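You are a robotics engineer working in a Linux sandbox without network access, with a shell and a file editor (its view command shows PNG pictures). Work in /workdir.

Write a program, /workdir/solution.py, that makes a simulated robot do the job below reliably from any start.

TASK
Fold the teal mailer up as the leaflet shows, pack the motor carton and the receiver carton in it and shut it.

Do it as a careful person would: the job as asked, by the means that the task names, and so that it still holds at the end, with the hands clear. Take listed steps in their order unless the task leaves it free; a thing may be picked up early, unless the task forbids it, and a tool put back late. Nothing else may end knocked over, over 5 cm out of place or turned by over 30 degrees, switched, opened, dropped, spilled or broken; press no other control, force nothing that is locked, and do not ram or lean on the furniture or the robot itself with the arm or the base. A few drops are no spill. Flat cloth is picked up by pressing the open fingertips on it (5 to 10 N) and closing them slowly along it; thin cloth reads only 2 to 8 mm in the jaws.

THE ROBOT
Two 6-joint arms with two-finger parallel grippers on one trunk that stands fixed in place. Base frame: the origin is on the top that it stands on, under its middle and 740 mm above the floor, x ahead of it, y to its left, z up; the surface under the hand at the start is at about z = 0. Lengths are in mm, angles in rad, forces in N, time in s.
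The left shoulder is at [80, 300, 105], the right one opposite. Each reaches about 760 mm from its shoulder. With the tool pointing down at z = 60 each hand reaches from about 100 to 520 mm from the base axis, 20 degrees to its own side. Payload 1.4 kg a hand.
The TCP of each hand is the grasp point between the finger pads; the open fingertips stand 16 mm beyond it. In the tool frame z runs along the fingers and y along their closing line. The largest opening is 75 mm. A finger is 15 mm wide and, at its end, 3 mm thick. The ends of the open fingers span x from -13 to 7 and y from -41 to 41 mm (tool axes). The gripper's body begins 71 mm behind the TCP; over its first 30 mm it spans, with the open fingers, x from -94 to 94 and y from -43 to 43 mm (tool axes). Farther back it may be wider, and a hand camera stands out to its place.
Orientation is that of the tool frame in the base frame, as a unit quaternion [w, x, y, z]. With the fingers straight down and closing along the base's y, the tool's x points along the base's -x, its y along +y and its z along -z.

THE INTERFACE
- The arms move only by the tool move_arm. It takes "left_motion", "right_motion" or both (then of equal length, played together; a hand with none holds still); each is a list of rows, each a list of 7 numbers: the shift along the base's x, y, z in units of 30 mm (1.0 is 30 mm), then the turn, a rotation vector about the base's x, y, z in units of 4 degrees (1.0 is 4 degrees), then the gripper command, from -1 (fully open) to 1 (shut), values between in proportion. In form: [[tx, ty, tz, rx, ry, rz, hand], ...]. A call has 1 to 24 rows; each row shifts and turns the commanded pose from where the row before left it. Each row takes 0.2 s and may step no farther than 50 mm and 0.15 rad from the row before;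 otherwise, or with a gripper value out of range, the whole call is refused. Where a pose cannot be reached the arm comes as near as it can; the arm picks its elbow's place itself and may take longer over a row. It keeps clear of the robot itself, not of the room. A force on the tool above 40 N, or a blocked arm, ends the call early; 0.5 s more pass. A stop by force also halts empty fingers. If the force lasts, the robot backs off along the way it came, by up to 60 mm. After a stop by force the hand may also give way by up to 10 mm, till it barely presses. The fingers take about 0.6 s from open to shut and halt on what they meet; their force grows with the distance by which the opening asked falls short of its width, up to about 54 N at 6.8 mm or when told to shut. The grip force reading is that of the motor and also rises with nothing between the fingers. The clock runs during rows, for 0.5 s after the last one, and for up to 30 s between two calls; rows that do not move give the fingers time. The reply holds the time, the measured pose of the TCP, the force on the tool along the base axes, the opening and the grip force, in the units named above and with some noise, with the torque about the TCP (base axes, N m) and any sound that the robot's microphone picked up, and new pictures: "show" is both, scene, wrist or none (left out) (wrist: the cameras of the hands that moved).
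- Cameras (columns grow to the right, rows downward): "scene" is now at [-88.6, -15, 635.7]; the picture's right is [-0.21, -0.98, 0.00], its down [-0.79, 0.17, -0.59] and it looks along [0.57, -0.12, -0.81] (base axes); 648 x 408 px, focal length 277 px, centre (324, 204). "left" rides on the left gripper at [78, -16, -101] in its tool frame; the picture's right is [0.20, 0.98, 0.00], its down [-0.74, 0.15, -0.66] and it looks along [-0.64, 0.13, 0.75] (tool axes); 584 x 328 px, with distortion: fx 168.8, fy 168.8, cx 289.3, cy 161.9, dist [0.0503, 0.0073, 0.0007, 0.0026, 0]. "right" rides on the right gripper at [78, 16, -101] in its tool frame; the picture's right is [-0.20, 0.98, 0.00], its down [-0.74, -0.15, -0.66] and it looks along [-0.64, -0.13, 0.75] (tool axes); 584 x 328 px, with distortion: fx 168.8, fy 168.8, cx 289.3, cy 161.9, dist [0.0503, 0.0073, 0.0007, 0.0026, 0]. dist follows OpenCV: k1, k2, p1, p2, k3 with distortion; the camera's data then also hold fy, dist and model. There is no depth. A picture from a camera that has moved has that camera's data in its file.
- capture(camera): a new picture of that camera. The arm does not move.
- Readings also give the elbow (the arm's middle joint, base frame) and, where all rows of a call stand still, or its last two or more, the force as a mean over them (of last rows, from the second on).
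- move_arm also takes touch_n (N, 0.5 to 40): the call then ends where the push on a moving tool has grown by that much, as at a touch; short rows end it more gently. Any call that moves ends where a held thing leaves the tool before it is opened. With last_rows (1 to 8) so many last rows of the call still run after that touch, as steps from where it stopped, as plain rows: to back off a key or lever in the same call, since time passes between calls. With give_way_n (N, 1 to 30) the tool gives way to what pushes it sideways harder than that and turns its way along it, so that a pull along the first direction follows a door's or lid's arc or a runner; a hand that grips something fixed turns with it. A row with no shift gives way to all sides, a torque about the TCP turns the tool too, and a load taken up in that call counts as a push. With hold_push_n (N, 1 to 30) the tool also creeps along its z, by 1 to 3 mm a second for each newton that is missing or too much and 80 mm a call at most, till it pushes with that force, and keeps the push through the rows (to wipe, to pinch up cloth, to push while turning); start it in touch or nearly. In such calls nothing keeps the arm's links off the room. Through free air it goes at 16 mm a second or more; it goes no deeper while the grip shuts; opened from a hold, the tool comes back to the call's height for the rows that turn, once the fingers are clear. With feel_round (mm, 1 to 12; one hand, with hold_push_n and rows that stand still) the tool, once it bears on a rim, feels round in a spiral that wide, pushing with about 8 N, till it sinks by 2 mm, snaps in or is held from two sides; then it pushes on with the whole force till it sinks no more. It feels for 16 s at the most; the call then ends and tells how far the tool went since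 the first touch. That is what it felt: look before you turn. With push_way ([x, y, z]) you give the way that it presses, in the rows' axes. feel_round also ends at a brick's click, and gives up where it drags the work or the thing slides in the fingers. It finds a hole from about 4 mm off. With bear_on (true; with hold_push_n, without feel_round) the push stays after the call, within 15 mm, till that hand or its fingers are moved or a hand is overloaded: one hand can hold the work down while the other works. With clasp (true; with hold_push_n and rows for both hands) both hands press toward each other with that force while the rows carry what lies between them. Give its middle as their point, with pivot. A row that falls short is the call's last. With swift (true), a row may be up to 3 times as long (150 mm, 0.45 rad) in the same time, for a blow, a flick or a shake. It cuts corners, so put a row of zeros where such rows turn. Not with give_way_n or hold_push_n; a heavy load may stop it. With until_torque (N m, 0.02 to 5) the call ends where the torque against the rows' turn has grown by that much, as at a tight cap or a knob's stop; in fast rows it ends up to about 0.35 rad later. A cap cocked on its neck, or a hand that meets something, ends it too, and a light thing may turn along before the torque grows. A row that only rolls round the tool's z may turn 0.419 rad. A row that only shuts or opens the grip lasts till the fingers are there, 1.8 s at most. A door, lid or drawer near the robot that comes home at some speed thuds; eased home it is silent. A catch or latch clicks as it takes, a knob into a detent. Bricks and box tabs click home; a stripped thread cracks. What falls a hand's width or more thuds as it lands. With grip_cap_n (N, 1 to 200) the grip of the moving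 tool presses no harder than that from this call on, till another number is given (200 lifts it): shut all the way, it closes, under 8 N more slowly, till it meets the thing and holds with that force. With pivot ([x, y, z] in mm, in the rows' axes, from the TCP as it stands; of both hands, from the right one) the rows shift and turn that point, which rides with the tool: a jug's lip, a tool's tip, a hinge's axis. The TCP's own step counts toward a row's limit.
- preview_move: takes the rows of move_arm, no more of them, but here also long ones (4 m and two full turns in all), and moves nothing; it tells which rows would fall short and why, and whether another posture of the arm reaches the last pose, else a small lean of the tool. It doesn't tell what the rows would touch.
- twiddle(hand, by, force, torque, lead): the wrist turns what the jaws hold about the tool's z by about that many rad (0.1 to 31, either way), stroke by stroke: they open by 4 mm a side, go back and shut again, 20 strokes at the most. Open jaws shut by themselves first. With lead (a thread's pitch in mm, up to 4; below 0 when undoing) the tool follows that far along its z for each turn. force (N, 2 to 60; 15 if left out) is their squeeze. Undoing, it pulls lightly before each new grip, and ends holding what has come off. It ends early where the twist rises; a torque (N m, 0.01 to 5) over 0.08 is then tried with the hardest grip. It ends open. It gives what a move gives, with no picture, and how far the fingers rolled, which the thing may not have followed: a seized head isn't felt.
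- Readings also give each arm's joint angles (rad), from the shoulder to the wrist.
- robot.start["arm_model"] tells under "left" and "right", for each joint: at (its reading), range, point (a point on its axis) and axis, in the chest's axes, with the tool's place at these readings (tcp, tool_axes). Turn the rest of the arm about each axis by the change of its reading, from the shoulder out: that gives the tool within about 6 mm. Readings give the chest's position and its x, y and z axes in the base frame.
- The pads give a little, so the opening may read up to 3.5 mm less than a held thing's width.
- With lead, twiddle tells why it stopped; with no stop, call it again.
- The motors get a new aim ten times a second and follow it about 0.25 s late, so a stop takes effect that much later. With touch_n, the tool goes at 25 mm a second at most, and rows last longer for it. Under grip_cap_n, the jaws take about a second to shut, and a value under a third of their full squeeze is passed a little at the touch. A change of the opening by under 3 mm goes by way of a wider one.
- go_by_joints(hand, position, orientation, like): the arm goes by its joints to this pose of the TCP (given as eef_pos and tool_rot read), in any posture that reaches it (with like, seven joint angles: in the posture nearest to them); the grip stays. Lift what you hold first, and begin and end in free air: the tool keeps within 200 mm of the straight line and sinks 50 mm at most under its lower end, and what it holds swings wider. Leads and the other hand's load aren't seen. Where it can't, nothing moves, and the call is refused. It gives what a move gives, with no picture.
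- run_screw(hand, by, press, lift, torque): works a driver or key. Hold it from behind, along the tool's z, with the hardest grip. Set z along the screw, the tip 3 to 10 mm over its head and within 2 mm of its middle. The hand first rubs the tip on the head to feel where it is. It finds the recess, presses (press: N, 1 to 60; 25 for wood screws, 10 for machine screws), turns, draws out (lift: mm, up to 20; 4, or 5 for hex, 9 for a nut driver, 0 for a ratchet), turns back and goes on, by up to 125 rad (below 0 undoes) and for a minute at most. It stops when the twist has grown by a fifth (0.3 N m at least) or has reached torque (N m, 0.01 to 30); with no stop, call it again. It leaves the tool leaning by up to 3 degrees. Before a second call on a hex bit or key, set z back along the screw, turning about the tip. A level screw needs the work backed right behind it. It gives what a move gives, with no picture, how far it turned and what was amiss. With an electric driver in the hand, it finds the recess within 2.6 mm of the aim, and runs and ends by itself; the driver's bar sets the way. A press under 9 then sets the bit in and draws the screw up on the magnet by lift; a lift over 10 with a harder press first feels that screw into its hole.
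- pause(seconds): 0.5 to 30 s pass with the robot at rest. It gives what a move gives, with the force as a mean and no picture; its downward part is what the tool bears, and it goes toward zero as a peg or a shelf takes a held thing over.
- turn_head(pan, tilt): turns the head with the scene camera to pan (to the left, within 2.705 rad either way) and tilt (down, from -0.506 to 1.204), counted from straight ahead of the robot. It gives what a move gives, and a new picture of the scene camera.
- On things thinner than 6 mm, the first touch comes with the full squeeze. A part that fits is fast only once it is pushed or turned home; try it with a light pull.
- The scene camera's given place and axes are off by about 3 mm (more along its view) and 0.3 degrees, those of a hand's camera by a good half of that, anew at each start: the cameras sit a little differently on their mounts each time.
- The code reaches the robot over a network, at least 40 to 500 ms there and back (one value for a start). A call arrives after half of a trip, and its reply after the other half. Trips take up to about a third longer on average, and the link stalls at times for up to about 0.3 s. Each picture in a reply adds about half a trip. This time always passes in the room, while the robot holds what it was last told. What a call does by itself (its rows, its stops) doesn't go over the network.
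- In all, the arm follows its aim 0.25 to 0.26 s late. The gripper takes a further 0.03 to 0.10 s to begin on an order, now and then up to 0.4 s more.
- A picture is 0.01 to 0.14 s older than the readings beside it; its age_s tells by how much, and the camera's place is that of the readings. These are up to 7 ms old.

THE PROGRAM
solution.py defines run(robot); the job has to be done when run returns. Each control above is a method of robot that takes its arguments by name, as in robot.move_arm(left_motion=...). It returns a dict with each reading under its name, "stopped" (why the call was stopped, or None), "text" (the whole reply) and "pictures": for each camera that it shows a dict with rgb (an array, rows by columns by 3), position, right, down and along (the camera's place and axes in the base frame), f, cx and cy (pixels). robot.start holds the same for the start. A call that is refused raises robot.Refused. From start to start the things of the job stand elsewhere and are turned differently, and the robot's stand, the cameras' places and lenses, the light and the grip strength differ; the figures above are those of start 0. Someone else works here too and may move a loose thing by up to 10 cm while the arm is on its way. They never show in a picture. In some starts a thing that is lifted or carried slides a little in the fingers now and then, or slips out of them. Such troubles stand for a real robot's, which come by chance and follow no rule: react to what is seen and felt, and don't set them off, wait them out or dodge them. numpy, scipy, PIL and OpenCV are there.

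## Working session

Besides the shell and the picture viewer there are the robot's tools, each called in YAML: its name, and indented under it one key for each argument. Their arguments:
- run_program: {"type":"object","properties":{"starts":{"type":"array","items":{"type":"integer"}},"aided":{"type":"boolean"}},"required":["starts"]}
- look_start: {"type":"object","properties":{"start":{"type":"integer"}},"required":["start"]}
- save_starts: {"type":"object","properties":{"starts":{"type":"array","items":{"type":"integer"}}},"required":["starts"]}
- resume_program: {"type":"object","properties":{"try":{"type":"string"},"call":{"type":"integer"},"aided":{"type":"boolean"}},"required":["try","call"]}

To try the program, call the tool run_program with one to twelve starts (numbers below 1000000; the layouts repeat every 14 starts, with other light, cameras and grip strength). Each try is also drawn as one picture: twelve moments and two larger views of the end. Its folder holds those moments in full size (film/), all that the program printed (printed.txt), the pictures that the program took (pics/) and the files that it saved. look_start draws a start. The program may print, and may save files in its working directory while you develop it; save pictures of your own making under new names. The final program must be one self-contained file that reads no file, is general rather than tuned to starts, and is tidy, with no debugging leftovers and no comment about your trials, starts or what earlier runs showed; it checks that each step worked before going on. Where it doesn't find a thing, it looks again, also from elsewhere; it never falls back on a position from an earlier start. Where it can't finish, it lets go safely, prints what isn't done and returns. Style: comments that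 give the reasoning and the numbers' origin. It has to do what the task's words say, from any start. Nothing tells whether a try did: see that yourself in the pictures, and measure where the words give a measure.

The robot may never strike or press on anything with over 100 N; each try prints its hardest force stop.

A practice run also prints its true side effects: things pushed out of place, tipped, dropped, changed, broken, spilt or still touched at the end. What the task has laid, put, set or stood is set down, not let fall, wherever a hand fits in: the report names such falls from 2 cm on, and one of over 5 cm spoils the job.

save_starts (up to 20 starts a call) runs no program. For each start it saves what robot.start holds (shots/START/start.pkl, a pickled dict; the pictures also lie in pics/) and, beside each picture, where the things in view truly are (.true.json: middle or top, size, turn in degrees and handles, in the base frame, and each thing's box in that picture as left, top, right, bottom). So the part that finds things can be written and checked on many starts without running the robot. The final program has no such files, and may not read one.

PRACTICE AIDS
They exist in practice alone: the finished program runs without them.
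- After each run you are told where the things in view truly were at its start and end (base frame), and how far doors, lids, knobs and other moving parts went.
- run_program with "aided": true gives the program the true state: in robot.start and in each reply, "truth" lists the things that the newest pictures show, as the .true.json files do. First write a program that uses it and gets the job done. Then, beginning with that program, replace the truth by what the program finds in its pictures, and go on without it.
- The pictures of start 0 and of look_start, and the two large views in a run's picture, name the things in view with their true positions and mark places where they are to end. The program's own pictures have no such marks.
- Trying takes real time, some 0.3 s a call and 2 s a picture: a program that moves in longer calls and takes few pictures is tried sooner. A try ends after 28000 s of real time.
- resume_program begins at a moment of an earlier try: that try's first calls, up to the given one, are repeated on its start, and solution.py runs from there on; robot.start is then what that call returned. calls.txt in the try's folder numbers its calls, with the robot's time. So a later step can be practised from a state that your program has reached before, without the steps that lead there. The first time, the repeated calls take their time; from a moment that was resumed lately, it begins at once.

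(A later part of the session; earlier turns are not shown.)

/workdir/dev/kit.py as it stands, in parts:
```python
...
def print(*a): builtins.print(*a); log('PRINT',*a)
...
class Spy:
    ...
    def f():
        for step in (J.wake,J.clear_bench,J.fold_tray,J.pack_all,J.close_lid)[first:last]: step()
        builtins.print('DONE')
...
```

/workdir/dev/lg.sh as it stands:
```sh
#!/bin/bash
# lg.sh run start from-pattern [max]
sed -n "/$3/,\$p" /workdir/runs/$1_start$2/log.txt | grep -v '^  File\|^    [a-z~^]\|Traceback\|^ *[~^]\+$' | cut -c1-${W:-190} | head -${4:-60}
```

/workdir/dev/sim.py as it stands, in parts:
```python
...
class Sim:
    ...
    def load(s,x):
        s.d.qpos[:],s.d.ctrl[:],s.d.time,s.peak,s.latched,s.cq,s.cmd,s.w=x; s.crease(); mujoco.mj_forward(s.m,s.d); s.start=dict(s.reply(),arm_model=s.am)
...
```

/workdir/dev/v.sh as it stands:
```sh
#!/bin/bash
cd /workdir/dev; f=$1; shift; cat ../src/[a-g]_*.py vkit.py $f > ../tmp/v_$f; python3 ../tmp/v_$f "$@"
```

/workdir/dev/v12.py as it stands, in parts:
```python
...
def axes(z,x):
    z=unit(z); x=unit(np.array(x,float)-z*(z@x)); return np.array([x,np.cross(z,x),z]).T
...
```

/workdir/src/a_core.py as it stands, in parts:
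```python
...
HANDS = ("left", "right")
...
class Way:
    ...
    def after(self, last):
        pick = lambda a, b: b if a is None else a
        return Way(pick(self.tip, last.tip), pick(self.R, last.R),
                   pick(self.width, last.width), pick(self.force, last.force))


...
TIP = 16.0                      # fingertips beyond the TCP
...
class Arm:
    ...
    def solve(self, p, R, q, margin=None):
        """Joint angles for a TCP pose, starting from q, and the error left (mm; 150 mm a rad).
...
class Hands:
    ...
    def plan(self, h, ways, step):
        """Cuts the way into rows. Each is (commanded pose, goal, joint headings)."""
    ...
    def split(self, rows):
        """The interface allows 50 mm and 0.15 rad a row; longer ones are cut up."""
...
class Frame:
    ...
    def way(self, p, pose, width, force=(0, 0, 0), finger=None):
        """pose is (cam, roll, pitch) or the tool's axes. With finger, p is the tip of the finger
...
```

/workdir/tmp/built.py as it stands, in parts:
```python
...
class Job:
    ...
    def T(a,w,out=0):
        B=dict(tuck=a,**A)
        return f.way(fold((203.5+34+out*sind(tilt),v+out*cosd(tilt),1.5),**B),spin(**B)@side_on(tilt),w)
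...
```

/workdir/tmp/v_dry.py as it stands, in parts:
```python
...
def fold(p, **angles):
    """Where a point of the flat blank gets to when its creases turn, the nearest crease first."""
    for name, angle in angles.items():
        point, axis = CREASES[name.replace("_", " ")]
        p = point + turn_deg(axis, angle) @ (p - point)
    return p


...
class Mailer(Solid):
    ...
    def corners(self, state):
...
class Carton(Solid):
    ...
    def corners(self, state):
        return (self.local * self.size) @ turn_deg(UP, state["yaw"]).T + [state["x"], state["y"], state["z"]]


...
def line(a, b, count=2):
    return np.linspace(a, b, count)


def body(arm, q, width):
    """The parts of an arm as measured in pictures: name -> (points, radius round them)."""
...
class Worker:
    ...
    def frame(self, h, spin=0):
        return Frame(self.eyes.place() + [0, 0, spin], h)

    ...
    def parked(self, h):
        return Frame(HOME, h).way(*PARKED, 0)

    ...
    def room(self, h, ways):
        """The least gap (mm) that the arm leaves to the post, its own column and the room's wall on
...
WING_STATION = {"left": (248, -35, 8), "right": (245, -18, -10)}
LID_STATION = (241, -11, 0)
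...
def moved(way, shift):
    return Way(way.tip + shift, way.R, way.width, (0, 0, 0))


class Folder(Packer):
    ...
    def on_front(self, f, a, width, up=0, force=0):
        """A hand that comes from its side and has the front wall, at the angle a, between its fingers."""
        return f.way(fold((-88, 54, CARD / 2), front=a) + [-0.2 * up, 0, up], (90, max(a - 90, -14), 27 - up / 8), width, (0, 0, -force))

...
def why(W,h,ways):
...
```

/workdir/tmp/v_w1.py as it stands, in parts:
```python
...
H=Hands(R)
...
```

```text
truly, at the start (base frame, mm): teal mailer middle [226.0, -113.0, 2.0], turned 106.0 degrees; motor carton middle [203.0, -392.0, 10.0], turned 64.0 degrees; teal mailer inside top [222.0, -114.0, 3.0], turned 106.0 degrees; receiver carton middle [222.0, 181.0, 9.0], turned -170.0 degrees; scrap tray middle [152.0, -570.0, 11.0], turned 90.0 degrees; new propeller middle [292.0, -585.0, 17.0], turned 90.0 degrees; propeller block middle [292.0, -585.0, 9.0], turned 90.0 degrees; wire guard middle [187.0, -800.0, 93.0], turned 90.0 degrees; cracked propeller middle [187.0, -800.0, 67.0], turned 90.0 degrees; teal mailer right front ear middle [273.0, 6.0, 2.0], turned to -0.0 degrees (shut 90.0, open 0.0); testbed leaflet middle [-87.0, -800.0, 133.0], turned 90.0 degrees; teal mailer right inner wall middle [176.0, 61.0, 2.0], turned to -0.0 degrees (shut 90.0, open 0.0); teal mailer left inner wall middle [277.0, -286.0, 2.0], turned to -0.0 degrees (shut 90.0, open 0.0); teal mailer right wall top middle [185.0, 29.0, 2.0], turned to -0.0 degrees (shut 90.0, open 0.0); teal mailer right outer wall middle [194.0, -3.0, 2.0], turned to -0.0 degrees (shut 90.0, open 0.0); teal mailer left wall top middle [268.0, -255.0, 2.0], turned to -0.0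 degrees (shut 90.0, open 0.0)
truly, at the end (base frame, mm): teal mailer middle [226.0, -113.0, 2.0], turned 106.0 degrees; motor carton middle [203.0, -392.0, 10.0], turned 64.0 degrees; teal mailer inside top [222.0, -114.0, 3.0], turned 106.0 degrees; receiver carton middle [222.0, 181.0, 9.0], turned -170.0 degrees; teal mailer left back ear middle [180.0, -232.0, 2.0], turned to 0.0 degrees (shut 90.0, open 0.0); teal mailer left wall top middle [268.0, -255.0, 2.0], turned to -0.0 degrees (shut 90.0, open 0.0); teal mailer left outer wall middle [258.0, -222.0, 2.0], turned to -0.0 degrees (shut 90.0, open 0.0); teal mailer left inner wall middle [277.0, -286.0, 2.0], turned to -0.0 degrees (shut 90.0, open 0.0); teal mailer left lid wing middle [102.0, -247.0, 2.0], turned to 0.0 degrees (shut 90.0, open 0.0); teal mailer left front ear middle [329.0, -188.0, 2.0], turned to -0.0 degrees (shut 90.0, open 0.0); teal mailer back wall middle [150.0, -135.0, 2.0], turned to -0.0 degrees (shut 90.0, open 0.0); teal mailer right inner wall middle [176.0, 61.0, 2.0], turned to -0.0 degrees (shut 90.0, open 0.0); teal mailer lid middle [75.0, -157.0, 2.0], turned to -0.0 degrees (shut 90.0, open 0.0); teal mailer front wall middle [302.0, -90.0, 2.0], turned to 0.0 degrees (shut 90.0, open 0.0); teal mailer right wall top middle [185.0, 29.0, 2.0], turned to -0.0 degrees (shut 90.0, open 0.0); teal mailer right front ear middle [273.0, 6.0, 2.0], turned to -0.0 degrees (shut 90.0, open 0.0)
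truly, parts that move: teal mailer right front ear turns from 90 (shut) to 0 (open) degrees: -0 at the start, -0 to -0 on the way, -0 at the end; teal mailer right inner wall turns from 90 (shut) to 0 (open) degrees: -0 at the start, -0 to -0 on the way, -0 at the end; teal mailer left inner wall turns from 90 (shut) to 0 (open) degrees: -0 at the start, -0 to -0 on the way, -0 at the end; teal mailer right wall top turns from 90 (shut) to 0 (open) degrees: -0 at the start, -0 to -0 on the way, -0 at the end; teal mailer right outer wall turns from 90 (shut) to 0 (open) degrees: -0 at the start, -0 to -0 on the way, -0 at the end; teal mailer left wall top turns from 90 (shut) to 0 (open) degrees: -0 at the start, -0 to -0 on the way, -0 at the end; teal mailer left back ear turns from 90 (shut) to 0 (open) degrees: 0 at the start, 0 to 0 on the way, 0 at the end; teal mailer left outer wall turns from 90 (shut) to 0 (open) degrees: -0 at the start, -0 to -0 on the way, -0 at the end
^^^^^^^^^^^^^^^^^^^^^^^^^^^^^^^^^^^^^^^^^^^^^^^^^^^^^^^^^^^^^^^^^^^^^^^^^^^^^^^^^^^^^^^^^^^^^^^^^^^^^^^^^^^^^^^^^^^^^^^^^^^^^^^^^^^^^^^^^^^^^^^^^^^^^^^^^^^^^^^^^^^^^^^^^^^^^^^^^^^^^^^^^^^^^^^^^^^^^^^^^^^^^^^^^^^^^^^^^^^^^^^^^^^^^^^^^^^^^^^^
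AttributeError: Can't get local object 'run.<locals>.lean'

start 109: the program ran to its end; ended at 743 s after 428 calls; force stops 0; side effects: none; picture: runs/072_start109/film.png
truly, at the start (base frame, mm): teal mailer middle [190.0, -40.0, 2.0], turned 84.0 degrees; motor carton middle [250.0, -351.0, 10.0], turned -55.0 degrees; teal mailer inside top [186.0, -40.0, 3.0], turned 84.0 degrees; receiver carton middle [37.0, 153.0, 9.0], turned 164.0 degrees; teal mailer left front ear middle [258.0, -149.0, 2.0], turned to -0.0 degrees (shut 90.0, open 0.0); teal mailer right inner wall middle [208.0, 140.0, 2.0], turned to -0.0 degrees (shut 90.0, open 0.0); teal mailer left inner wall middle [172.0, -220.0, 2.0], turned to -0.0 degrees (shut 90.0, open 0.0); teal mailer left wall top middle [176.0, -187.0, 2.0], turned to -0.0 degrees (shut 90.0, open 0.0); teal mailer left outer wall middle [179.0, -154.0, 2.0], turned to -0.0 degrees (shut 90.0, open 0.0); teal mailer right wall top middle [205.0, 107.0, 2.0], turned to -0.0 degrees (shut 90.0, open 0.0); teal mailer right front ear middle [278.0, 53.0, 2.0], turned to -0.0 degrees (shut 90.0, open 0.0); teal mailer front wall middle [269.0, -48.0, 2.0], turned to 0.0 degrees (shut 90.0, open 0.0); teal mailer right outer wall middle [201.0, 73.0, 2.0], turned to -0.0 degrees (shut 90.0, open 0.0); new propeller middle [242.0, -585.0, 17.0], turned 90.0 degrees; propeller block middle [242.0, -585.0, 9.0], turned 90.0 degrees; teal mailer left back ear middle [103.0, -133.0, 2.0], turned to 0.0 degrees (shut 90.0, open 0.0)
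truly, at the end (base frame, mm): teal mailer middle [284.0, -12.0, 2.0], turned -98.0 degrees; motor carton middle [282.0, -61.0, 13.0], turned -8.0 degrees; receiver carton middle [291.0, 13.0, 12.0], turned 173.0 degrees; teal mailer left wall top middle [296.0, 67.0, 63.0], turned to 90.9 degrees (shut 90.0, open 0.0); teal mailer left lid wing middle [291.0, 60.0, 71.0], turned to 88.2 degrees (shut 90.0, open 0.0); teal mailer right wall top middle [273.0, -92.0, 63.0], turned to 83.9 degrees (shut 90.0, open 0.0); teal mailer left outer wall middle [296.0, 70.0, 32.0], turned to 89.6 degrees (shut 90.0, open 0.0); teal mailer right lid wing middle [270.0, -84.0, 71.0], turned to 88.2 degrees (shut 90.0, open 0.0); teal mailer left inner wall middle [295.0, 63.0, 33.0], turned to 88.4 degrees (shut 90.0, open 0.0); teal mailer right outer wall middle [272.0, -95.0, 32.0], turned to 89.6 degrees (shut 90.0, open 0.0); teal mailer right inner wall middle [273.0, -88.0, 34.0], turned to 95.4 degrees (shut 90.0, open 0.0); teal mailer tuck flap middle [231.0, -5.0, 105.0], turned to 60.6 degrees (shut 90.0, open 0.0); teal mailer front wall middle [236.0, -5.0, 32.0], turned to 91.3 degrees (shut 90.0, open 0.0); teal mailer lid middle [293.0, -14.0, 90.0], turned to 53.7 degrees (shut 90.0, open 0.0); teal mailer back wall middle [332.0, -19.0, 32.0], turned to 91.3 degrees (shut 90.0, open 0.0); new propeller middle [242.0, -585.0, 17.0], turned 90.0 degrees
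truly, parts that move: teal mailer left front ear turns from 90 (shut) to 0 (open) degrees: -0 at the start, -19.8 to 161 on the way, 89.4 at the end; teal mailer right inner wall turns from 90 (shut) to 0 (open) degrees: -0 at the start, -0 to 108.1 on the way, 95.4 at the end; teal mailer left inner wall turns from 90 (shut) to 0 (open) degrees: -0 at the start, -0 to 109.3 on the way, 88.4 at the end; teal mailer left wall top turns from 90 (shut) to 0 (open) degrees: -0 at the start, -0 to 98.9 on the way, 90.9 at the end; teal mailer left outer wall turns from 90 (shut) to 0 (open) degrees: -0 at the start, -0.1 to 90.4 on the way, 89.6 at the end; teal mailer right wall top turns from 90 (shut) to 0 (open) degrees: -0 at the start, -0 to 98.6 on the way, 83.9 at the end; teal mailer right front ear turns from 90 (shut) to 0 (open) degrees: -0 at the start, -19.8 to 157.9 on the way, 89.4 at the end; teal mailer front wall turns from 90 (shut) to 0 (open) degrees: 0 at the start, 0 to 144 on the way, 91.3 at the end
folding the right wing: the mailer has not come along
~~~~~~~~^^^^^^^^^^^^^^^^^^^^^^^^^^^^^^^^^^^^^^^^^^^^^^^^^^^^^^^^^^^^^^^^^^^^^^^^^
  File "solution.py", line 1676, in new
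    fn(s,*a,**k); return old(s,*a,**k)
                         ~~~^^^^^^^^^^
  File "solution.py", line 858, in until
    raise GiveUp(what)
<run_path>.GiveUp: shutting the lid

start 110: the program ran to its end; ended at 675 s after 361 calls; force stops 0; side effects: none; picture: runs/072_start110/film.png
truly, at the start (base frame, mm): teal mailer middle [149.0, -77.0, 2.0], turned 98.0 degrees; motor carton middle [210.0, -409.0, 10.0], turned -162.0 degrees; teal mailer inside top [145.0, -77.0, 3.0], turned 98.0 degrees; receiver carton middle [193.0, 229.0, 9.0], turned 131.0 degrees; new propeller middle [192.0, -635.0, 17.0], turned 90.0 degrees; propeller block middle [192.0, -635.0, 9.0], turned 90.0 degrees; scrap tray middle [52.0, -620.0, 11.0], turned 90.0 degrees; teal mailer left inner wall middle [173.0, -256.0, 2.0], turned to -0.0 degrees (shut 90.0, open 0.0); teal mailer left wall top middle [168.0, -224.0, 2.0], turned to -0.0 degrees (shut 90.0, open 0.0); wire guard middle [87.0, -850.0, 93.0], turned 90.0 degrees; teal mailer right front ear middle [213.0, 34.0, 2.0], turned to -0.0 degrees (shut 90.0, open 0.0); teal mailer right inner wall middle [125.0, 102.0, 2.0], turned to -0.0 degrees (shut 90.0, open 0.0); teal mailer left outer wall middle [164.0, -190.0, 2.0], turned to -0.0 degrees (shut 90.0, open 0.0); teal mailer right wall top middle [130.0, 70.0, 2.0], turned to -0.0 degrees (shut 90.0, open 0.0); teal mailer left back ear middle [85.0, -188.0, 2.0], turned to 0.0 degrees (shut 90.0, open 0.0); teal mailer right outer wall middle [134.0, 36.0, 2.0], turned to -0.0 degrees (shut 90.0, open 0.0)
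truly, at the end (base frame, mm): teal mailer middle [269.0, -178.0, 2.0], turned -78.0 degrees; motor carton middle [280.0, -210.0, 13.0], turned -166.0 degrees; teal mailer inside top [273.0, -177.0, 3.0], turned -78.0 degrees; receiver carton middle [260.0, -143.0, 12.0], turned -168.0 degrees; teal mailer right wall top middle [286.0, -256.0, 63.0], turned to 82.2 degrees (shut 90.0, open 0.0); teal mailer right front ear middle [259.0, -262.0, 30.0], turned to 89.4 degrees (shut 90.0, open 0.0); teal mailer right inner wall middle [285.0, -253.0, 34.0], turned to 97.1 degrees (shut 90.0, open 0.0); teal mailer right outer wall middle [286.0, -260.0, 32.0], turned to 89.6 degrees (shut 90.0, open 0.0); teal mailer right lid wing middle [336.0, -260.0, 110.0], turned to 0.1 degrees (shut 90.0, open 0.0); teal mailer front wall middle [221.0, -188.0, 32.0], turned to 91.1 degrees (shut 90.0, open 0.0); teal mailer tuck flap middle [294.0, -173.0, 171.0], turned to 58.8 degrees (shut 90.0, open 0.0); teal mailer lid middle [316.0, -168.0, 110.0], turned to -1.1 degrees (shut 90.0, open 0.0); teal mailer back wall middle [316.0, -168.0, 32.0], turned to 90.8 degrees (shut 90.0, open 0.0); teal mailer left lid wing middle [279.0, -100.0, 110.0], turned to 83.9 degrees (shut 90.0, open 0.0); teal mailer left wall top middle [252.0, -100.0, 63.0], turned to 82.0 degrees (shut 90.0, open 0.0); teal mailer left inner wall middle [252.0, -103.0, 34.0], turned to 97.2 degrees (shut 90.0, open 0.0)
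truly, parts that move: teal mailer left inner wall turns from 90 (shut) to 0 (open) degrees: -0 at the start, -0 to 109 on the way, 97.2 at the end; teal mailer left wall top turns from 90 (shut) to 0 (open) degrees: -0 at the start, -0 to 98.5 on the way, 82 at the end; teal mailer right front ear turns from 90 (shut) to 0 (open) degrees: -0 at the start, -20.8 to 162.7 on the way, 89.4 at the end; teal mailer right inner wall turns from 90 (shut) to 0 (open) degrees: -0 at the start, -0 to 109.7 on the way, 97.1 at the end; teal mailer left outer wall turns from 90 (shut) to 0 (open) degrees: -0 at the start, -0.1 to 90.4 on the way, 89.6 at the end; teal mailer right wall top turns from 90 (shut) to 0 (open) degrees: -0 at the start, -0 to 98.7 on the way, 82.2 at the end; teal mailer left back ear turns from 90 (shut) to 0 (open) degrees: 0 at the start, -36.4 to 171.7 on the way, 89.4 at the end; teal mailer right outer wall turns from 90 (shut) to 0 (open) degrees: -0 at the start, -0.1 to 90.4 on the way, 89.6 at the end
folding the right wing: the mailer has not come along
folding the right wing: the mailer has not come along
folding the right wing: the mailer has not come along
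^^^^^^^^^^^^^^^^^^^^^^^^^^^^^^^^^^^^^^^^^^^^^^^^^^^^^^^^^^^^^^^^^^^^^^^^^^^
  File "solution.py", line 1676, in new
    fn(s,*a,**k); return old(s,*a,**k)
                         ~~~^^^^^^^^^^
  File "solution.py", line 858, in until
    raise GiveUp(what)
<run_path>.GiveUp: folding the right wing

start 111: the program ran to its end; ended at 699 s after 370 calls; force stops 0; side effects: none; picture: runs/072_start111/film.png
truly, at the start (base frame, mm): teal mailer middle [195.0, -122.0, 2.0], turned 102.0 degrees; motor carton middle [192.0, -415.0, 10.0], turned 43.0 degrees; teal mailer inside top [191.0, -123.0, 3.0], turned 102.0 degrees; receiver carton middle [89.0, 165.0, 9.0], turned 155.0 degrees; new propeller middle [242.0, -585.0, 17.0], turned 90.0 degrees; propeller block middle [242.0, -585.0, 9.0], turned 90.0 degrees; scrap tray middle [102.0, -570.0, 11.0], turned 90.0 degrees; wire guard middle [137.0, -800.0, 93.0], turned 90.0 degrees; cracked propeller middle [137.0, -800.0, 67.0], turned 90.0 degrees; teal mailer left inner wall middle [232.0, -299.0, 2.0], turned to -0.0 degrees (shut 90.0, open 0.0); teal mailer right front ear middle [250.0, -7.0, 2.0], turned to -0.0 degrees (shut 90.0, open 0.0); teal mailer right inner wall middle [157.0, 55.0, 2.0], turned to -0.0 degrees (shut 90.0, open 0.0); testbed leaflet middle [-137.0, -800.0, 133.0], turned 90.0 degrees; teal mailer left wall top middle [225.0, -267.0, 2.0], turned to -0.0 degrees (shut 90.0, open 0.0); teal mailer right wall top middle [164.0, 23.0, 2.0], turned to -0.0 degrees (shut 90.0, open 0.0); teal mailer right outer wall middle [171.0, -10.0, 2.0], turned to -0.0 degrees (shut 90.0, open 0.0)
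truly, at the end (base frame, mm): teal mailer middle [277.0, -177.0, 2.0], turned -76.0 degrees; motor carton middle [284.0, -204.0, 13.0], turned 11.0 degrees; teal mailer inside top [280.0, -176.0, 3.0], turned -76.0 degrees; receiver carton middle [268.0, -143.0, 12.0], turned -166.0 degrees; teal mailer right wall top middle [296.0, -255.0, 63.0], turned to 82.5 degrees (shut 90.0, open 0.0); teal mailer right front ear middle [269.0, -262.0, 30.0], turned to 89.4 degrees (shut 90.0, open 0.0); teal mailer right inner wall middle [295.0, -252.0, 34.0], turned to 96.8 degrees (shut 90.0, open 0.0); teal mailer front wall middle [229.0, -189.0, 32.0], turned to 90.4 degrees (shut 90.0, open 0.0); teal mailer right outer wall middle [297.0, -258.0, 32.0], turned to 89.6 degrees (shut 90.0, open 0.0); teal mailer right lid wing middle [344.0, -258.0, 110.0], turned to 0.3 degrees (shut 90.0, open 0.0); teal mailer tuck flap middle [297.0, -172.0, 170.0], turned to 59.1 degrees (shut 90.0, open 0.0); teal mailer lid middle [321.0, -166.0, 110.0], turned to 1.3 degrees (shut 90.0, open 0.0); teal mailer back wall middle [324.0, -166.0, 32.0], turned to 90.9 degrees (shut 90.0, open 0.0); teal mailer left lid wing middle [282.0, -100.0, 109.0], turned to 86.0 degrees (shut 90.0, open 0.0); teal mailer left wall top middle [257.0, -100.0, 63.0], turned to 81.9 degrees (shut 90.0, open 0.0); teal mailer left inner wall middle [258.0, -103.0, 34.0], turned to 97.4 degrees (shut 90.0, open 0.0)
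truly, parts that move: teal mailer left inner wall turns from 90 (shut) to 0 (open) degrees: -0 at the start, -0 to 109.3 on the way, 97.4 at the end; teal mailer right front ear turns from 90 (shut) to 0 (open) degrees: -0 at the start, -18.8 to 158.6 on the way, 89.4 at the end; teal mailer right inner wall turns from 90 (shut) to 0 (open) degrees: -0 at the start, -0 to 101.5 on the way, 96.8 at the end; teal mailer left wall top turns from 90 (shut) to 0 (open) degrees: -0 at the start, -0 to 97 on the way, 81.9 at the end; teal mailer right wall top turns from 90 (shut) to 0 (open) degrees: -0 at the start, -0 to 97.8 on the way, 82.5 at the end; teal mailer right outer wall turns from 90 (shut) to 0 (open) degrees: -0 at the start, -0 to 90.4 on the way, 89.6 at the end; teal mailer left outer wall turns from 90 (shut) to 0 (open) degrees: -0 at the start, -0.1 to 90.5 on the way, 89.6 at the end; teal mailer left back ear turns from 90 (shut) to 0 (open) degrees: 0 at the start, -29.5 to 172 on the way, 89.4 at the end
packing the motor carton: the motor carton has moved
folding the right wing: the mailer has not come along
folding the right wing: the mailer has not come along
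folding the right wing: the mailer has not come along
^^^^^^^^^^^^^^^^^^^^^^^^^^^^^^^^^^^^^^^^^^^^^^^^^^^^^^^^^^^^^^^^^^^^^^^^^^^
  File "solution.py", line 1676, in new
    fn(s,*a,**k); return old(s,*a,**k)
                         ~~~^^^^^^^^^^
  File "solution.py", line 858, in until
    raise GiveUp(what)
<run_path>.GiveUp: folding the right wing
```

```bash
cd /workdir; for s in 103 100 109; do echo "=== $s"; W=165 dev/lg.sh 072 $s 'folding the left wing' 32 | grep -v '^==\|ELBOW' ; done
```

```text
=== 103
#306 t587 carry [246. -35.   8.] err [-1.5  0.2 -0.1] tilt 0 front=90(-3) M(0,-33,13,2) R(-1,23,12,1)
  #309 TEXT ['stopped in row 10 (left hand): the held thing left the tool; the commanded pose is now the measured one']
#314 t604 wing [247. -38.   7.] err [-0.6  0.3 -0.5] tilt 0 Lwing=88(+4) Rwing=0(-6) tuck=56(+1) M(1,-33,13,2) R(-0,23,12,1)
   WRONG front
#319 t611 let_go [247. -38.   8.] err [-0.3 -0.4 -0.8] tilt 0 front=90(+0) Rwing=0(+0) M(0,-33,13,1) R(0,23,12,1)
#324 t621 carry [256. -78.  11.] err [-0.8 -1.7 -0.7] tilt 0 Lwing=82(+2) tuck=59(+0) M(-1,-32,13,1) R(-0,25,12,1)
PRINT folding the right wing: the mailer has not come along
#332 t631 look_round [256. -78.  11.] err [-0.8 -0.8 -0.8] tilt 0  M(-1,-32,13,1) R(-0,25,12,1)
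#338 t645 carry [ 261. -118.   11.] err [-1.6 -0.6  0. ] tilt 0  M(-1,-31,13,1) R(0,27,12,1)
PRINT folding the right wing: the mailer has not come along
#346 t656 look_round [ 261. -118.   11.] err [-1.4 -0.4 -0.1] tilt 0  M(-1,-31,13,1) R(0,27,12,1)
#352 t672 carry [ 271. -156.   16.] err [-1.8 -1.   0.4] tilt 0  M(-2,-30,13,1) R(-0,31,12,0)
PRINT folding the right wing: the mailer has not come along
#360 t682 look_round [ 271. -156.   16.] err [-1.8 -0.8  0.4] tilt 0 Lwing=78(-1) M(-2,-30,13,1) R(-0,31,12,0)
<run_path>.GiveUp: folding the right wing

END real 1249
=== 100
#341 t673 carry [247. -32.   8.] err [-2.1  1.5  0.4] tilt 0 front=90(-2) M(5,-37,13,10) R(-1,25,12,3)
#348 t689 wing [247. -32.   8.] err [-2.1  0.4  0.2] tilt 0  M(4,-38,13,10) R(-2,24,12,3)
#353 t696 let_go [247. -32.   8.] err [-1.5  0.   0.2] tilt 0 Lwing=85(+1) M(5,-38,13,10) R(-2,24,12,3)
#358 t707 carry [252. -70.   9.] err [-1.4 -1.4 -0.3] tilt 0 lid=1(+0) M(3,-37,13,9) R(-1,26,12,2)
PRINT folding the right wing: the mailer has not come along
#366 t718 look_round [252. -70.   9.] err [-1.4 -1.1 -0.3] tilt 0 front=90(+2) M(3,-37,13,9) R(-1,26,12,2)
#372 t731 carry [ 263. -127.    8.] err [-0.8 -0.2  0.4] tilt 0  M(3,-37,13,9) R(0,29,12,2)
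PRINT folding the right wing: the mailer has not come along
#380 t742 look_round [ 263. -127.    8.] err [-0.9  0.   0.4] tilt 0  M(3,-37,13,9) R(0,29,12,2)
#386 t760 carry [242. -20. -10.] err [-0.4 -0.5 -0.2] tilt 0 Linner=94(-4) Ltop=85(+5) lid=1(+4) M(3,-37,14,9) R(1,30,12,2)
#393 t778 wing [244. -16.  -9.] err [-1.3 -0.3 -0.2] tilt 1 Rwing=92(-1) tuck=47(+1) M(2,-37,15,8) R(0,29,12,1)
   peek#395 lean_front:1549 [244. -16.  -9.] 1 r [ 3. 79. 70.] F [ 1. -2. -3.] w 0.0 back=91 front=90 Linner=94 Lwing=83 Louter=90 Ltop=85 Rinner=98 Rwing=92 Router=
   peek#397 lean_front:1550 [244. -15.  -9.] 0 r [ 3. 81. 64.] F [ 0. -1. -9.] w 0.0  M(2,-37,13,8) R(0,30,12,1)
   peek#399 lean_front:1551 [243. -14.  -9.] 0 l [-55.  52.  38.] F [ 1.  1. -4.] w 2.7 front=82 M(3,-38,13,9) R(1,30,12,2)
#407 t798 let_go [243. -14.  -9.] err [-0.8 -0.   0.1] tilt 0 front=82(+0) M(3,-38,13,9) R(0,29,12,2)
   peek#410 shut:1595 [242. -14.  -9.] 0 r [ 24.   7. 146.] F [ 0. -0. -3.] w 54.7 lid=8 Rfe=89 tuck=92 M(3,-38,13,9) R(1,30,12,2)
   peek#412 shut:1597 [242. -14.  -9.] 0 r [ 17.   5. 141.] F [ 0. -1. -5.] w 41.0 tuck=103 M(3,-38,13,9) R(1,30,12,2)
   peek#414 shut:1599 [242. -14.  -9.] 0 r [  4.   4. 132.] F [ 0. -1. -5.] w 41.0 lid=19 tuck=109 M(3,-38,13,9) R(1,30,12,2)
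   peek#416 shut:1599 [242. -14.  -9.] 0 r [ -6.   4. 123.] F [-0. -2. -6.] w 41.0 lid=25 tuck=118 M(3,-38,13,9) R(0,29,12,2)
   peek#418 shut:1599 [240. -12.  -9.] 0 r [-18.   3. 102.] F [ 3. -3. -6.] w 39.1 Lfe=90 Lwing=88 lid=45 M(3,-38,13,9) R(0,29,12,2)
   peek#420 shut:1599 [243. -12.  -9.] 0 r [-26.   2.  87.] F [ 2. -1. -3.] w 39.5 lid=57 M(2,-38,13,8) R(0,29,12,2)
   peek#422 shut:1600 [243. -16.  -9.] 0 r [-37.   3.  86.] F [-0. -2. -6.] w 60.0 lid=61 tuck=99 M(2,-39,13,8) R(0,30,12,1)
   peek#424 shut:1603 [242. -17.  -9.] 0 r [-42.   6.  56.] F [ -1.  -0. -10.] w 60.4 lid=92 tuck=88 M(2,-39,13,8) R(0,30,12,2)
   peek#426 shut:1605 [241. -16. -10.] 0 r [-36.   8.  59.] F [  1.  -3. -13.] w 31.9 front=89 M(2,-40,13,9) R(-0,29,12,2)
#432 t831 shut [242. -16. -10.] err [-1.1 -1.3 -0.3] tilt 0 front=89(+1) Lwing=89(-7) lid=92(-4) tuck=88(+3) M(2,-40,13,9) R(-0,30,12,2)
END real 1447
=== 109
#302 t567 carry [247. -35.   8.] err [-0.6  1.   0.1] tilt 0  M(2,-36,13,-1) R(1,26,12,2)
#309 t583 wing [249. -37.   7.] err [-1.3  0.3 -0.1] tilt 0 back=91(-2) Rwing=0(+0) M(2,-35,13,-1) R(0,26,12,2)
#314 t589 let_go [249. -37.   7.] err [-0.8 -0.1  0.1] tilt 0 Lwing=84(+1) M(2,-35,13,-1) R(0,26,12,2)
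#319 t600 carry [250. -45.  -4.] err [-0.3  0.5  0.3] tilt 1 Linner=84(+6) Ltop=95(-5) lid=0(+4) Rwing=0(+3) M(4,-39,15,0) R(1,25,12,2)
PRINT folding the right wing: the mailer has not come along
#327 t609 look_round [230. -18. -12.] err [0.2 0.  0. ] tilt 0 front=87(+1) tuck=54(-1) M(7,-43,13,1) R(3,23,12,2)
#332 t619 carry [242. -18. -11.] err [ 0.1 -1.6  0.1] tilt 0 back=91(-5) lid=-1(+8) M(7,-43,13,1) R(3,23,12,3)
   WRONG lid
#339 t635 wing [244. -16.  -9.] err [-0.3 -0.9 -0.5] tilt 0 lid=-1(+3) M(7,-43,14,1) R(3,23,12,2)
   peek#341 lean_front:1549 [244. -16.  -9.] 0 r [ 4. 80. 70.] F [ 0. -2. -2.] w 0.0 back=91 front=90 Lfe=89 Linner=84 Lwing=83 Louter=90 Ltop=95 Rinner=95 Rwing=88 
   peek#343 lean_front:1550 [244. -16.  -9.] 0 r [ 3. 81. 64.] F [  1.  -3. -11.] w 0.0  M(7,-43,13,1) R(3,23,12,2)
   peek#345 lean_front:1551 [243. -15.  -8.] 1 l [-53.  54.  37.] F [ 0. -0. -4.] w 2.6 front=82 Linner=90 Ltop=89 M(7,-43,14,1) R(3,24,12,2)
#353 t654 let_go [244. -15.  -9.] err [-1.  -0.4 -0.3] tilt 0 front=82(+1) Linner=90(-0) Ltop=89(+1) Rwing=87(+2) M(7,-43,13,1) R(2,23,12,2)
   peek#356 shut:1595 [243. -15.  -9.] 0 r [ 26.   7. 146.] F [ 0. -0. -2.] w 53.6 lid=6 Rfe=89 tuck=94 M(7,-43,13,1) R(2,24,12,2)
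   peek#358 shut:1597 [243. -15.  -9.] 0 r [ 18.   5. 139.] F [ 0. -1. -3.] w 40.9 tuck=106 M(7,-43,13,1) R(3,24,12,2)
   peek#360 shut:1599 [243. -15.  -9.] 0 r [  4.   5. 130.] F [-0. -1. -4.] w 40.9 lid=18 tuck=113 M(7,-43,13,1) R(2,24,12,2)
   peek#362 shut:1599 [243. -15.  -9.] 0 r [ -5.   4. 121.] F [-0. -2. -5.] w 41.2 lid=25 tuck=120 M(7,-43,13,1) R(2,24,12,2)
   peek#364 shut:1599 [239. -11. -11.] 0 r [ -0.   3. 115.] F [-1. -3. -8.] w 39.4 tuck=139 M(8,-43,13,2) R(3,24,12,3)
   peek#366 shut:1599 [238. -10. -12.] 0 r [-11.   2. 100.] F [ 1. -2. -8.] w 39.1 Lwing=88 lid=41 M(8,-43,13,2) R(3,23,11,3)
   peek#368 shut:1600 [237. -12. -12.] 0 r [-31.   5.  88.] F [-0. -1. -6.] w 60.0 lid=57 tuck=90 M(8,-43,13,2) R(4,24,12,3)
   peek#370 shut:1603 [237. -13. -12.] 0 r [-39.   4.  63.] F [  0.  -2. -13.] w 60.0 front=89 lid=84 tuck=54 M(8,-43,13,2) R(3,24,12,3)
   peek#372 shut:1605 [239. -13. -11.] 0 r [-40.   3.  66.] F [  3.  -3. -14.] w 31.9 tuck=62 M(6,-44,13,1) R(3,24,12,2)
#378 t685 shut [244. -15. -12.] err [-0.2 -0.8 -0. ] tilt 0 back=91(-0) front=91(-2) Lwing=88(-6) lid=50(-0) tuck=71(+0) M(6,-45,13,1) R(3,24,12,2)
   peek#381 shut:1595 [250. -16. -12.] 0 r [-35.   8. 101.] F [ 3. -3. -4.] w 55.7 lid=57 tuck=85 M(5,-45,13,1) R(3,24,12,2)
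   peek#383 shut:1597 [257. -18. -12.] 0 r [-41.   9.  90.] F [ 2. -2. -4.] w 40.6 lid=63 M(6,-46,13,1) R(2,24,12,2)
   peek#385 shut:1599 [257. -18. -12.] 0 r [-41.   9.  90.] F [ 2. -2. -4.] w 40.9  M(6,-46,13,1) R(2,24,12,2)
   peek#387 shut:1599 [257. -18. -12.] 0 r [-41.   9.  90.] F [ 2. -2. -4.] w 40.9  M(6,-46,13,1) R(2,24,12,2)
   peek#389 shut:1599 [263. -20. -10.] 0 r [-44.   9.  84.] F [ 2. -2. -3.] w 38.9 lid=68 M(5,-46,13,0) R(3,24,12,1)
   peek#391 shut:1599 [263. -20. -10.] 0 r [-46.   8.  74.] F [ 2. -2. -3.] w 38.9 lid=74 M(6,-46,13,0) R(3,25,12,1)
```

```bash
cd /workdir; cat > dev/g1.py <<'E'
R=type('R',(),{})(); R.start=pickle.load(open('/workdir/shots/6/start.pkl','rb')); J=Folder(R); E=J.eyes; H=J.hands
def setup(place,**k):
    E.state.update(zip(('x','y','yaw'),place)); E.state.update(front=90,back=91,lid=0,tuck=58)
    for h in HANDS: E.state.update({f'{h} {n}':90 for n in('outer','top','inner','front ear','back ear')}); E.state[h+' wing']=0
    E.state.update({a.replace('_',' '):b for a,b in k.items()})
def cloud():
    M=E.mailer; c=M.corners(E.state); out={}
    for i,n in enumerate(M.panels):
        if n.split()[-1] in('lid','tuck','wing'):
            out[n]=np.vstack([np.linspace(c[f[j]],c[f[j-1]],12)*(1-k)+k*c[f].mean(0) for f in M.faces[2*i:2*i+2] for j in range(len(f)) for k in(0,.3,.6)])
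    return out
def gaps(h,first,ways):
    H.goal[h]=first.after(H.goal[h]); C=cloud(); out=[]; q=H.arm[h].usual
    for w in ways:
        best=(999,)
        for _,g,_ in H.plan(h,[w],6):
            q=H.arm[h].solve(g.tip-TIP*g.R[:,2],g.R,q)[0]; B=body(H.arm[h],q,g.width)
            for nm,(p,rr) in B.items():
                p=np.vstack([line(p[i-1],p[i],6) for i in range(len(p))])
                for n,c in C.items(): best=min(best,(round(cdist(p,c).min()-rr),str(nm),n))
        H.goal[h]=w.after(H.goal[h]); out.append((best,round(J.room(h,[H.goal[h]]))))
    return out
if __name__=='__main__' and len(sys.argv)<2:
  for h,place,k in(('right',LID_STATION,{}),('left',WING_STATION['left'],dict(left_wing=87))):
    setup(place,**k); f=J.frame(h)
    for a in(90,82): print(h,a,gaps(h,J.parked(h),[J.on_front(f,a,36,60),J.on_front(f,a,36,0),J.on_front(f,90,0)]))
E
dev/v.sh g1.py
```

```text
right 90 [((0, "('finger', -1)", 'tuck'), 74), ((5, 'rail', 'tuck'), 63), ((16, 'rail', 'tuck'), 63)]
right 82 [((11, "('finger', -1)", 'tuck'), 63), ((26, 'rail', 'tuck'), 52), ((16, 'rail', 'tuck'), 63)]
left 90 [((-4, "('finger', 1)", 'tuck'), 82), ((5, 'rail', 'tuck'), 66), ((6, 'rail', 'left wing'), 66)]
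left 82 [((7, "('finger', 1)", 'tuck'), 76), ((21, 'rail', 'left wing'), 59), ((6, 'rail', 'left wing'), 66)]
```

```bash
cd /workdir; cat dev/g1.py > dev/g2.py; cat >> dev/g2.py <<'E'
for h,place,k in(('right',LID_STATION,{}),('right',WING_STATION['left'],{}),('left',WING_STATION['left'],dict(left_wing=90)),('left',WING_STATION['right'],dict(left_wing=90,right_wing=90))):
    setup(place,**k); f=J.frame(h); print(h,place)
    for a,up,out in((80,60,0),(80,40,0),(80,40,45),(78,40,45)):
        top=J.on_front(f,a,36,up); print('  ',a,up,out,[(g[0][0],g[0][1][:5],g[0][2][-4:],g[1]) for g in gaps(h,J.parked(h),[moved(top,f.axes@[0,out,0]),top,J.on_front(f,a,36,0),J.on_front(f,90,0)])])
setup(WING_STATION['right'],left_wing=90); f=J.frame('left')
for v in(54,60):
  for r in(88,93):
    print(v,r,[(p,gaps('left',w,[w])[0][0][0]) for p in(20,27,34,40) for w in[f.way(fold((-r,v,1.5),front=90),(90,0,p),0)]])
E
dev/v.sh g2.py x
```

```text
right (241, -11, 0)
   80 60 0 [(14, "('fin", 'tuck', 60), (40, 'rail', 'tuck', 60), (31, 'rail', 'tuck', 50), (16, 'rail', 'tuck', 63)]
   80 40 0 [(12, "('fin", 'tuck', 51), (33, 'rail', 'tuck', 51), (31, 'rail', 'tuck', 50), (16, 'rail', 'tuck', 63)]
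   80 40 45 [(30, "('fin", 'tuck', 23), (33, 'rail', 'tuck', 51), (31, 'rail', 'tuck', 50), (16, 'rail', 'tuck', 63)]
   78 40 45 [(33, "('fin", 'tuck', 19), (38, 'rail', 'tuck', 48), (37, 'rail', 'tuck', 48), (16, 'rail', 'tuck', 63)]
right (248, -35, 8)
   80 60 0 [(19, "('fin", 'tuck', 60), (40, 'rail', 'tuck', 60), (31, 'rail', 'tuck', 59), (16, 'rail', 'tuck', 75)]
   80 40 0 [(17, "('fin", 'tuck', 54), (33, 'rail', 'tuck', 54), (31, 'rail', 'tuck', 59), (16, 'rail', 'tuck', 75)]
   80 40 45 [(33, "('fin", 'tuck', 46), (33, 'rail', 'tuck', 54), (31, 'rail', 'tuck', 59), (16, 'rail', 'tuck', 75)]
   78 40 45 [(35, "('fin", 'tuck', 42), (38, 'rail', 'tuck', 50), (37, 'rail', 'tuck', 56), (16, 'rail', 'tuck', 75)]
left (248, -35, 8)
   80 60 0 [(9, "('fin", 'tuck', 75), (40, 'rail', 'tuck', 75), (25, 'rail', 'wing', 58), (4, 'rail', 'wing', 66)]
   80 40 0 [(7, "('fin", 'tuck', 67), (33, 'rail', 'tuck', 67), (25, 'rail', 'wing', 58), (4, 'rail', 'wing', 66)]
   80 40 45 [(27, "('fin", 'tuck', 23), (33, 'rail', 'tuck', 67), (25, 'rail', 'wing', 58), (4, 'rail', 'wing', 66)]
   78 40 45 [(29, "('fin", 'tuck', 22), (38, "('fin", 'wing', 67), (29, 'rail', 'wing', 57), (4, 'rail', 'wing', 66)]
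left (245, -18, -10)
   80 60 0 [(22, "('fin", 'tuck', 36), (40, 'rail', 'tuck', 36), (25, 'rail', 'wing', 30), (4, 'rail', 'wing', 58)]
   80 40 0 [(21, "('fin", 'tuck', 32), (33, 'rail', 'tuck', 32), (25, 'rail', 'wing', 30), (4, 'rail', 'wing', 58)]
   80 40 45 [(35, "('fin", 'wing', 2), (33, 'rail', 'tuck', 32), (25, 'rail', 'wing', 30), (4, 'rail', 'wing', 58)]
   78 40 45 [(38, "('fin", 'wing', -5), (38, "('fin", 'wing', 27), (29, 'rail', 'wing', 25), (4, 'rail', 'wing', 58)]
54 88 [(20, 6), (27, 4), (34, -1), (40, 1)]
54 93 [(20, 6), (27, 7), (34, 3), (40, 4)]
60 88 [(20, 9), (27, 1), (34, 0), (40, 6)]
60 93 [(20, 11), (27, 5), (34, 4), (40, 8)]
```

```bash
cd /workdir; cat > dev/tw.py <<'E'
import sys,pickle,glob
for s in sys.argv[1:]:
    out=[];last=None
    for p in sorted(glob.glob(f'/workdir/runs/{s}/look*.pkl')):
        d=pickle.load(open(p,'rb')); T=d['truth']
        g=lambda k:([t['now'] for n,t in T.items() if n.endswith(k) and 'now' in t] or [0])[0]
        k=(g('left lid wing'),g('right lid wing'),round(g(' lid')/10))
        if k[0]>60 and k!=last and k[2]<5: out.append(f"#{d['n']}:{k[0]:.1f}/{k[1]:.1f}/{k[2]}")
        last=k
    print(s,' '.join(out))
E
python3 dev/tw.py 071_start8 072_start106 072_start104 072_start100 072_start109 070_start0 070_start10; grep 'peek.* shut' runs/072_start10[46]/log.txt | sed 's/.*start\(...\).*\] [0-9]* r \[/\1 [/; s/F \[.*\] w/w/; s/M(.*//' | tr '\n' ';'; grep -A12 'packing the motor' runs/072_start100/log.txt | grep -v ELBOW | cut -c1-140 | head -22
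```

```text
071_start8 #380:86.9/0.3/0 #384:86.8/0.3/0 #390:86.6/0.3/0 #397:86.6/87.4/0 #409:86.5/87.3/0 #414:86.5/87.3/1 #418:86.5/87.3/2 #420:87.3/87.3/3
072_start106 #315:89.8/0.3/0 #319:89.7/0.3/0 #325:89.5/0.3/0 #332:89.5/87.3/0 #350:89.5/87.3/1 #354:89.5/87.3/2 #356:89.5/87.8/4
072_start104 #299:88.9/0.3/0 #303:88.8/0.3/0 #309:88.6/0.3/0 #323:88.5/0.3/0 #337:88.4/0.3/0 #345:88.4/94.2/0 #363:88.4/94.1/1 #367:88.4/94.1/2 #369:88.4/94.1/4
072_start100 #347:85.1/0.1/0 #357:83.1/0.1/0 #371:83.2/0.1/0 #392:83.2/92.4/0 #410:83.2/92.4/1 #414:83.2/92.4/2 #416:84.3/92.4/2
072_start109 #308:84.5/0.1/0 #318:84.2/0.1/0 #325:82.8/0.1/0 #338:82.7/87.5/0 #351:82.7/87.4/0 #356:82.7/87.4/1 #360:82.7/87.4/2 #362:82.9/87.4/2 #364:83.7/87.4/3 #366:87.8/87.9/4
070_start0 #382:85.9/-0.5/0 #386:85.8/-0.5/0 #399:85.8/87.9/0 #403:85.7/87.8/0
070_start10 #344:85.1/-0.6/0 #348:85.0/-0.6/0 #361:84.9/84.4/0 #365:84.9/84.3/0
104 [ 30.   7. 146.] w 54.9 lid=6 tuck=94 ;104 [ 19.   5. 138.] w 40.9 tuck=105 ;104 [  6.   4. 129.] w 41.2 lid=19 tuck=112 ;104 [-11.   4. 115.] w 41.2 lid=35 ;104 [-24.   4.  93.] w 38.8 Lfe=89 lid=55 ;104 [-29.   4.  81.] w 38.8 lid=65 ;104 [-37.   4.  85.] w 60.5 tuck=100 ;104 [-42.   7.  55.] w 60.5 lid=92 tuck=88 ;104 [-34.   8.  58.] w 32.2 front=89 ;106 [ 25.   8. 144.] w 54.5 lid=7 Rfe=89 tuck=95 ;106 [ 17.   7. 138.] w 40.7 lid=10 tuck=105 ;106 [  0.   7. 127.] w 40.7 lid=24 tuck=109 ;106 [-17.   6. 112.] w 40.7 lid=40 ;106 [-30.   7.  90.] w 39.3 lid=58 ;106 [-37.   6.  76.] w 39.1 lid=70 tuck=100 ;106 [-43.   6.  80.] w 59.8  ;106 [-48.   8.  55.] w 59.8 lid=92 tuck=88 ;106 [-37.   9.  58.] w 31.7 front=89 ;== #227 t492 real 946 packing the motor carton
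#229 t492 CARTON motor ([224.0, -439.0, 10.0], -119.0, 0) scene [ 0.  -2.6 -1.6]
#232 t500 CARTON motor ([224.0, -439.0, 10.0], -119.0, 0) right [-2.9 -5.2 -0.6]
#244 t519 CARTON motor ([238.0, -379.0, 10.0], -85.0, 0) scene [ 1.4 -1.7  0.1]
#247 t526 CARTON motor ([235.0, -326.0, 10.0], -85.0, 0) right None
PRINT packing the motor carton: the motor carton has moved
#255 t536 look_round [241.  -2.  -1.] err [-1.3 -0.2 -0.3] tilt 0 
#257 t536 CARTON motor ([235.0, -326.0, 10.0], -85.0, 0) scene [ 1.3 -1.9  0.7]
#260 t544 CARTON motor ([235.0, -326.0, 10.0], -85.0, 0) right [-1.3 -4.4 -0.4]
#272 t563 CARTON motor ([238.0, -381.0, 10.0], -85.0, 0) scene [ 1.5 -2.1  0.6]
#275 t570 CARTON motor ([238.0, -381.0, 10.0], -85.0, 0) right [-0.6 -3.9 -0. ]
#280 t578 pack [241.  -2.  -1.] err [-1.7  0.4 -0.5] tilt 0 
#295 t596 pack [238.  -8.   0.] err [-0.9 -0.1  0.5] tilt 0  M(1,-24,13,-1)
== #296 t596 real 1064 packing the receiver carton
#298 t596 CARTON receiver ([248.0, 292.0, 9.0], 50.0, 0) scene [-0.6 -3.2 -0.7]
#300 t602 CARTON receiver ([248.0, 292.0, 9.0], 50.0, 0) left [ 0.1 -1.8 -0.1]
#305 t609 pack [238.  -8.   0.] err [-1.1 -0.6  0.7] tilt 0  M(1,-24,13,-1)
```

```bash
cd /workdir; cat dev/g1.py > dev/g2.py; cat >> dev/g2.py <<'E'
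for h,place,k in(('right',LID_STATION,{}),('right',WING_STATION['left'],{}),('left',WING_STATION['left'],dict(left_wing=90)),('left',WING_STATION['right'],dict(left_wing=90,right_wing=90)),('left',(235,-5,-14),dict(left_wing=90,right_wing=90))):
    setup(place,**k); f=J.frame(h); print(h,place)
    for a,up,out,du in((80,60,25,0),(80,60,45,0),(80,70,45,0),(80,60,45,10)):
        top=J.on_front(f,a,36,up); print('  ',a,up,out,du,[(g[0][0],g[1]) for g in gaps(h,J.parked(h),[moved(top,f.axes@[du,out,0]),top,J.on_front(f,a,36,0)])],why(J,h,[moved(top,f.axes@[du,out,0])]))
E
dev/v.sh g2.py x
```

```text
right (241, -11, 0)
   80 60 25 0 [(23, 43), (40, 60), (31, 50)] [('camera/column', (43, 0)), ('stalk/column', (61, 0)), ('camera/upper arm', (63, 0))]
   80 60 45 0 [(32, 32), (40, 60), (31, 50)] [('camera/column', (32, 0)), ('stalk/column', (50, 0)), ('camera/upper arm', (53, 0))]
   80 70 45 0 [(34, 39), (46, 66), (31, 50)] [('camera/column', (39, 0)), ('stalk/column', (57, 0)), ('camera/upper arm', (58, 0))]
   80 60 45 10 [(25, 39), (40, 60), (31, 50)] [('camera/column', (39, 0)), ('stalk/column', (57, 0)), ('camera/upper arm', (60, 0))]
right (248, -35, 8)
   80 60 25 0 [(27, 54), (40, 60), (31, 59)] [('camera/column', (54, 0)), ('stalk/column', (71, 0)), ('camera/upper arm', (75, 0))]
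   80 60 45 0 [(34, 51), (40, 60), (31, 59)] [('camera/column', (51, 0)), ('stalk/column', (68, 0)), ('camera/upper arm', (73, 0))]
   80 70 45 0 [(36, 56), (46, 65), (31, 59)] [('camera/column', (56, 0)), ('stalk/column', (73, 0)), ('camera/upper arm', (76, 0))]
   80 60 45 10 [(28, 60), (40, 60), (31, 59)] [('camera/column', (60, 0)), ('stalk/column', (77, 0)), ('camera/upper arm', (82, 0))]
left (248, -35, 8)
   80 60 25 0 [(19, 51), (39, 75), (25, 58)] [('elbow/wall', (51, 0)), ('upper arm/wall', (80, 0)), ('camera/column', (80, 0))]
   80 60 45 0 [(28, 32), (39, 75), (25, 58)] [('elbow/wall', (32, 0)), ('upper arm/wall', (61, 0)), ('camera/column', (62, 0))]
   80 70 45 0 [(31, 37), (41, 80), (25, 58)] [('elbow/wall', (37, 0)), ('upper arm/wall', (66, 0)), ('forearm/wall', (68, 0))]
   80 60 45 10 [(22, 33), (33, 75), (25, 58)] [('elbow/wall', (33, 0)), ('upper arm/wall', (63, 0)), ('forearm/wall', (65, 0))]
left (245, -18, -10)
   80 60 25 0 [(30, 18), (39, 36), (25, 30)] [('elbow/wall', (18, 0)), ('upper arm/wall', (50, 0)), ('forearm/wall', (52, 0))]
   80 60 45 0 [(37, 5), (39, 36), (25, 30)] [('elbow/wall', (5, 0)), ('upper arm/wall', (38, 0)), ('forearm/wall', (40, 0))]
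   80 70 45 0 [(39, 7), (41, 39), (25, 30)] [('elbow/wall', (7, 0)), ('upper arm/wall', (40, 0)), ('forearm/wall', (42, 0))]
   80 60 45 10 [(30, 11), (33, 36), (25, 30)] [('elbow/wall', (11, 0)), ('upper arm/wall', (45, 0)), ('forearm/wall', (47, 0))]
left (235, -5, -14)
   80 60 25 0 [(28, 3), (39, 19), (25, 16)] [('elbow/wall', (3, 0)), ('upper arm/wall', (36, 0)), ('forearm/wall', (38, 0))]
   80 60 45 0 [(35, -7), (39, 19), (25, 16)] [('elbow/wall', (-7, 0)), ('upper arm/wall', (27, 0)), ('forearm/wall', (29, 0))]
   80 70 45 0 [(38, -5), (41, 22), (25, 16)] [('elbow/wall', (-5, 0)), ('upper arm/wall', (28, 0)), ('forearm/wall', (30, 0))]
   80 60 45 10 [(29, 0), (33, 19), (25, 16)] [('elbow/wall', (0, 0)), ('upper arm/wall', (35, 0)), ('forearm/wall', (37, 0))]
```

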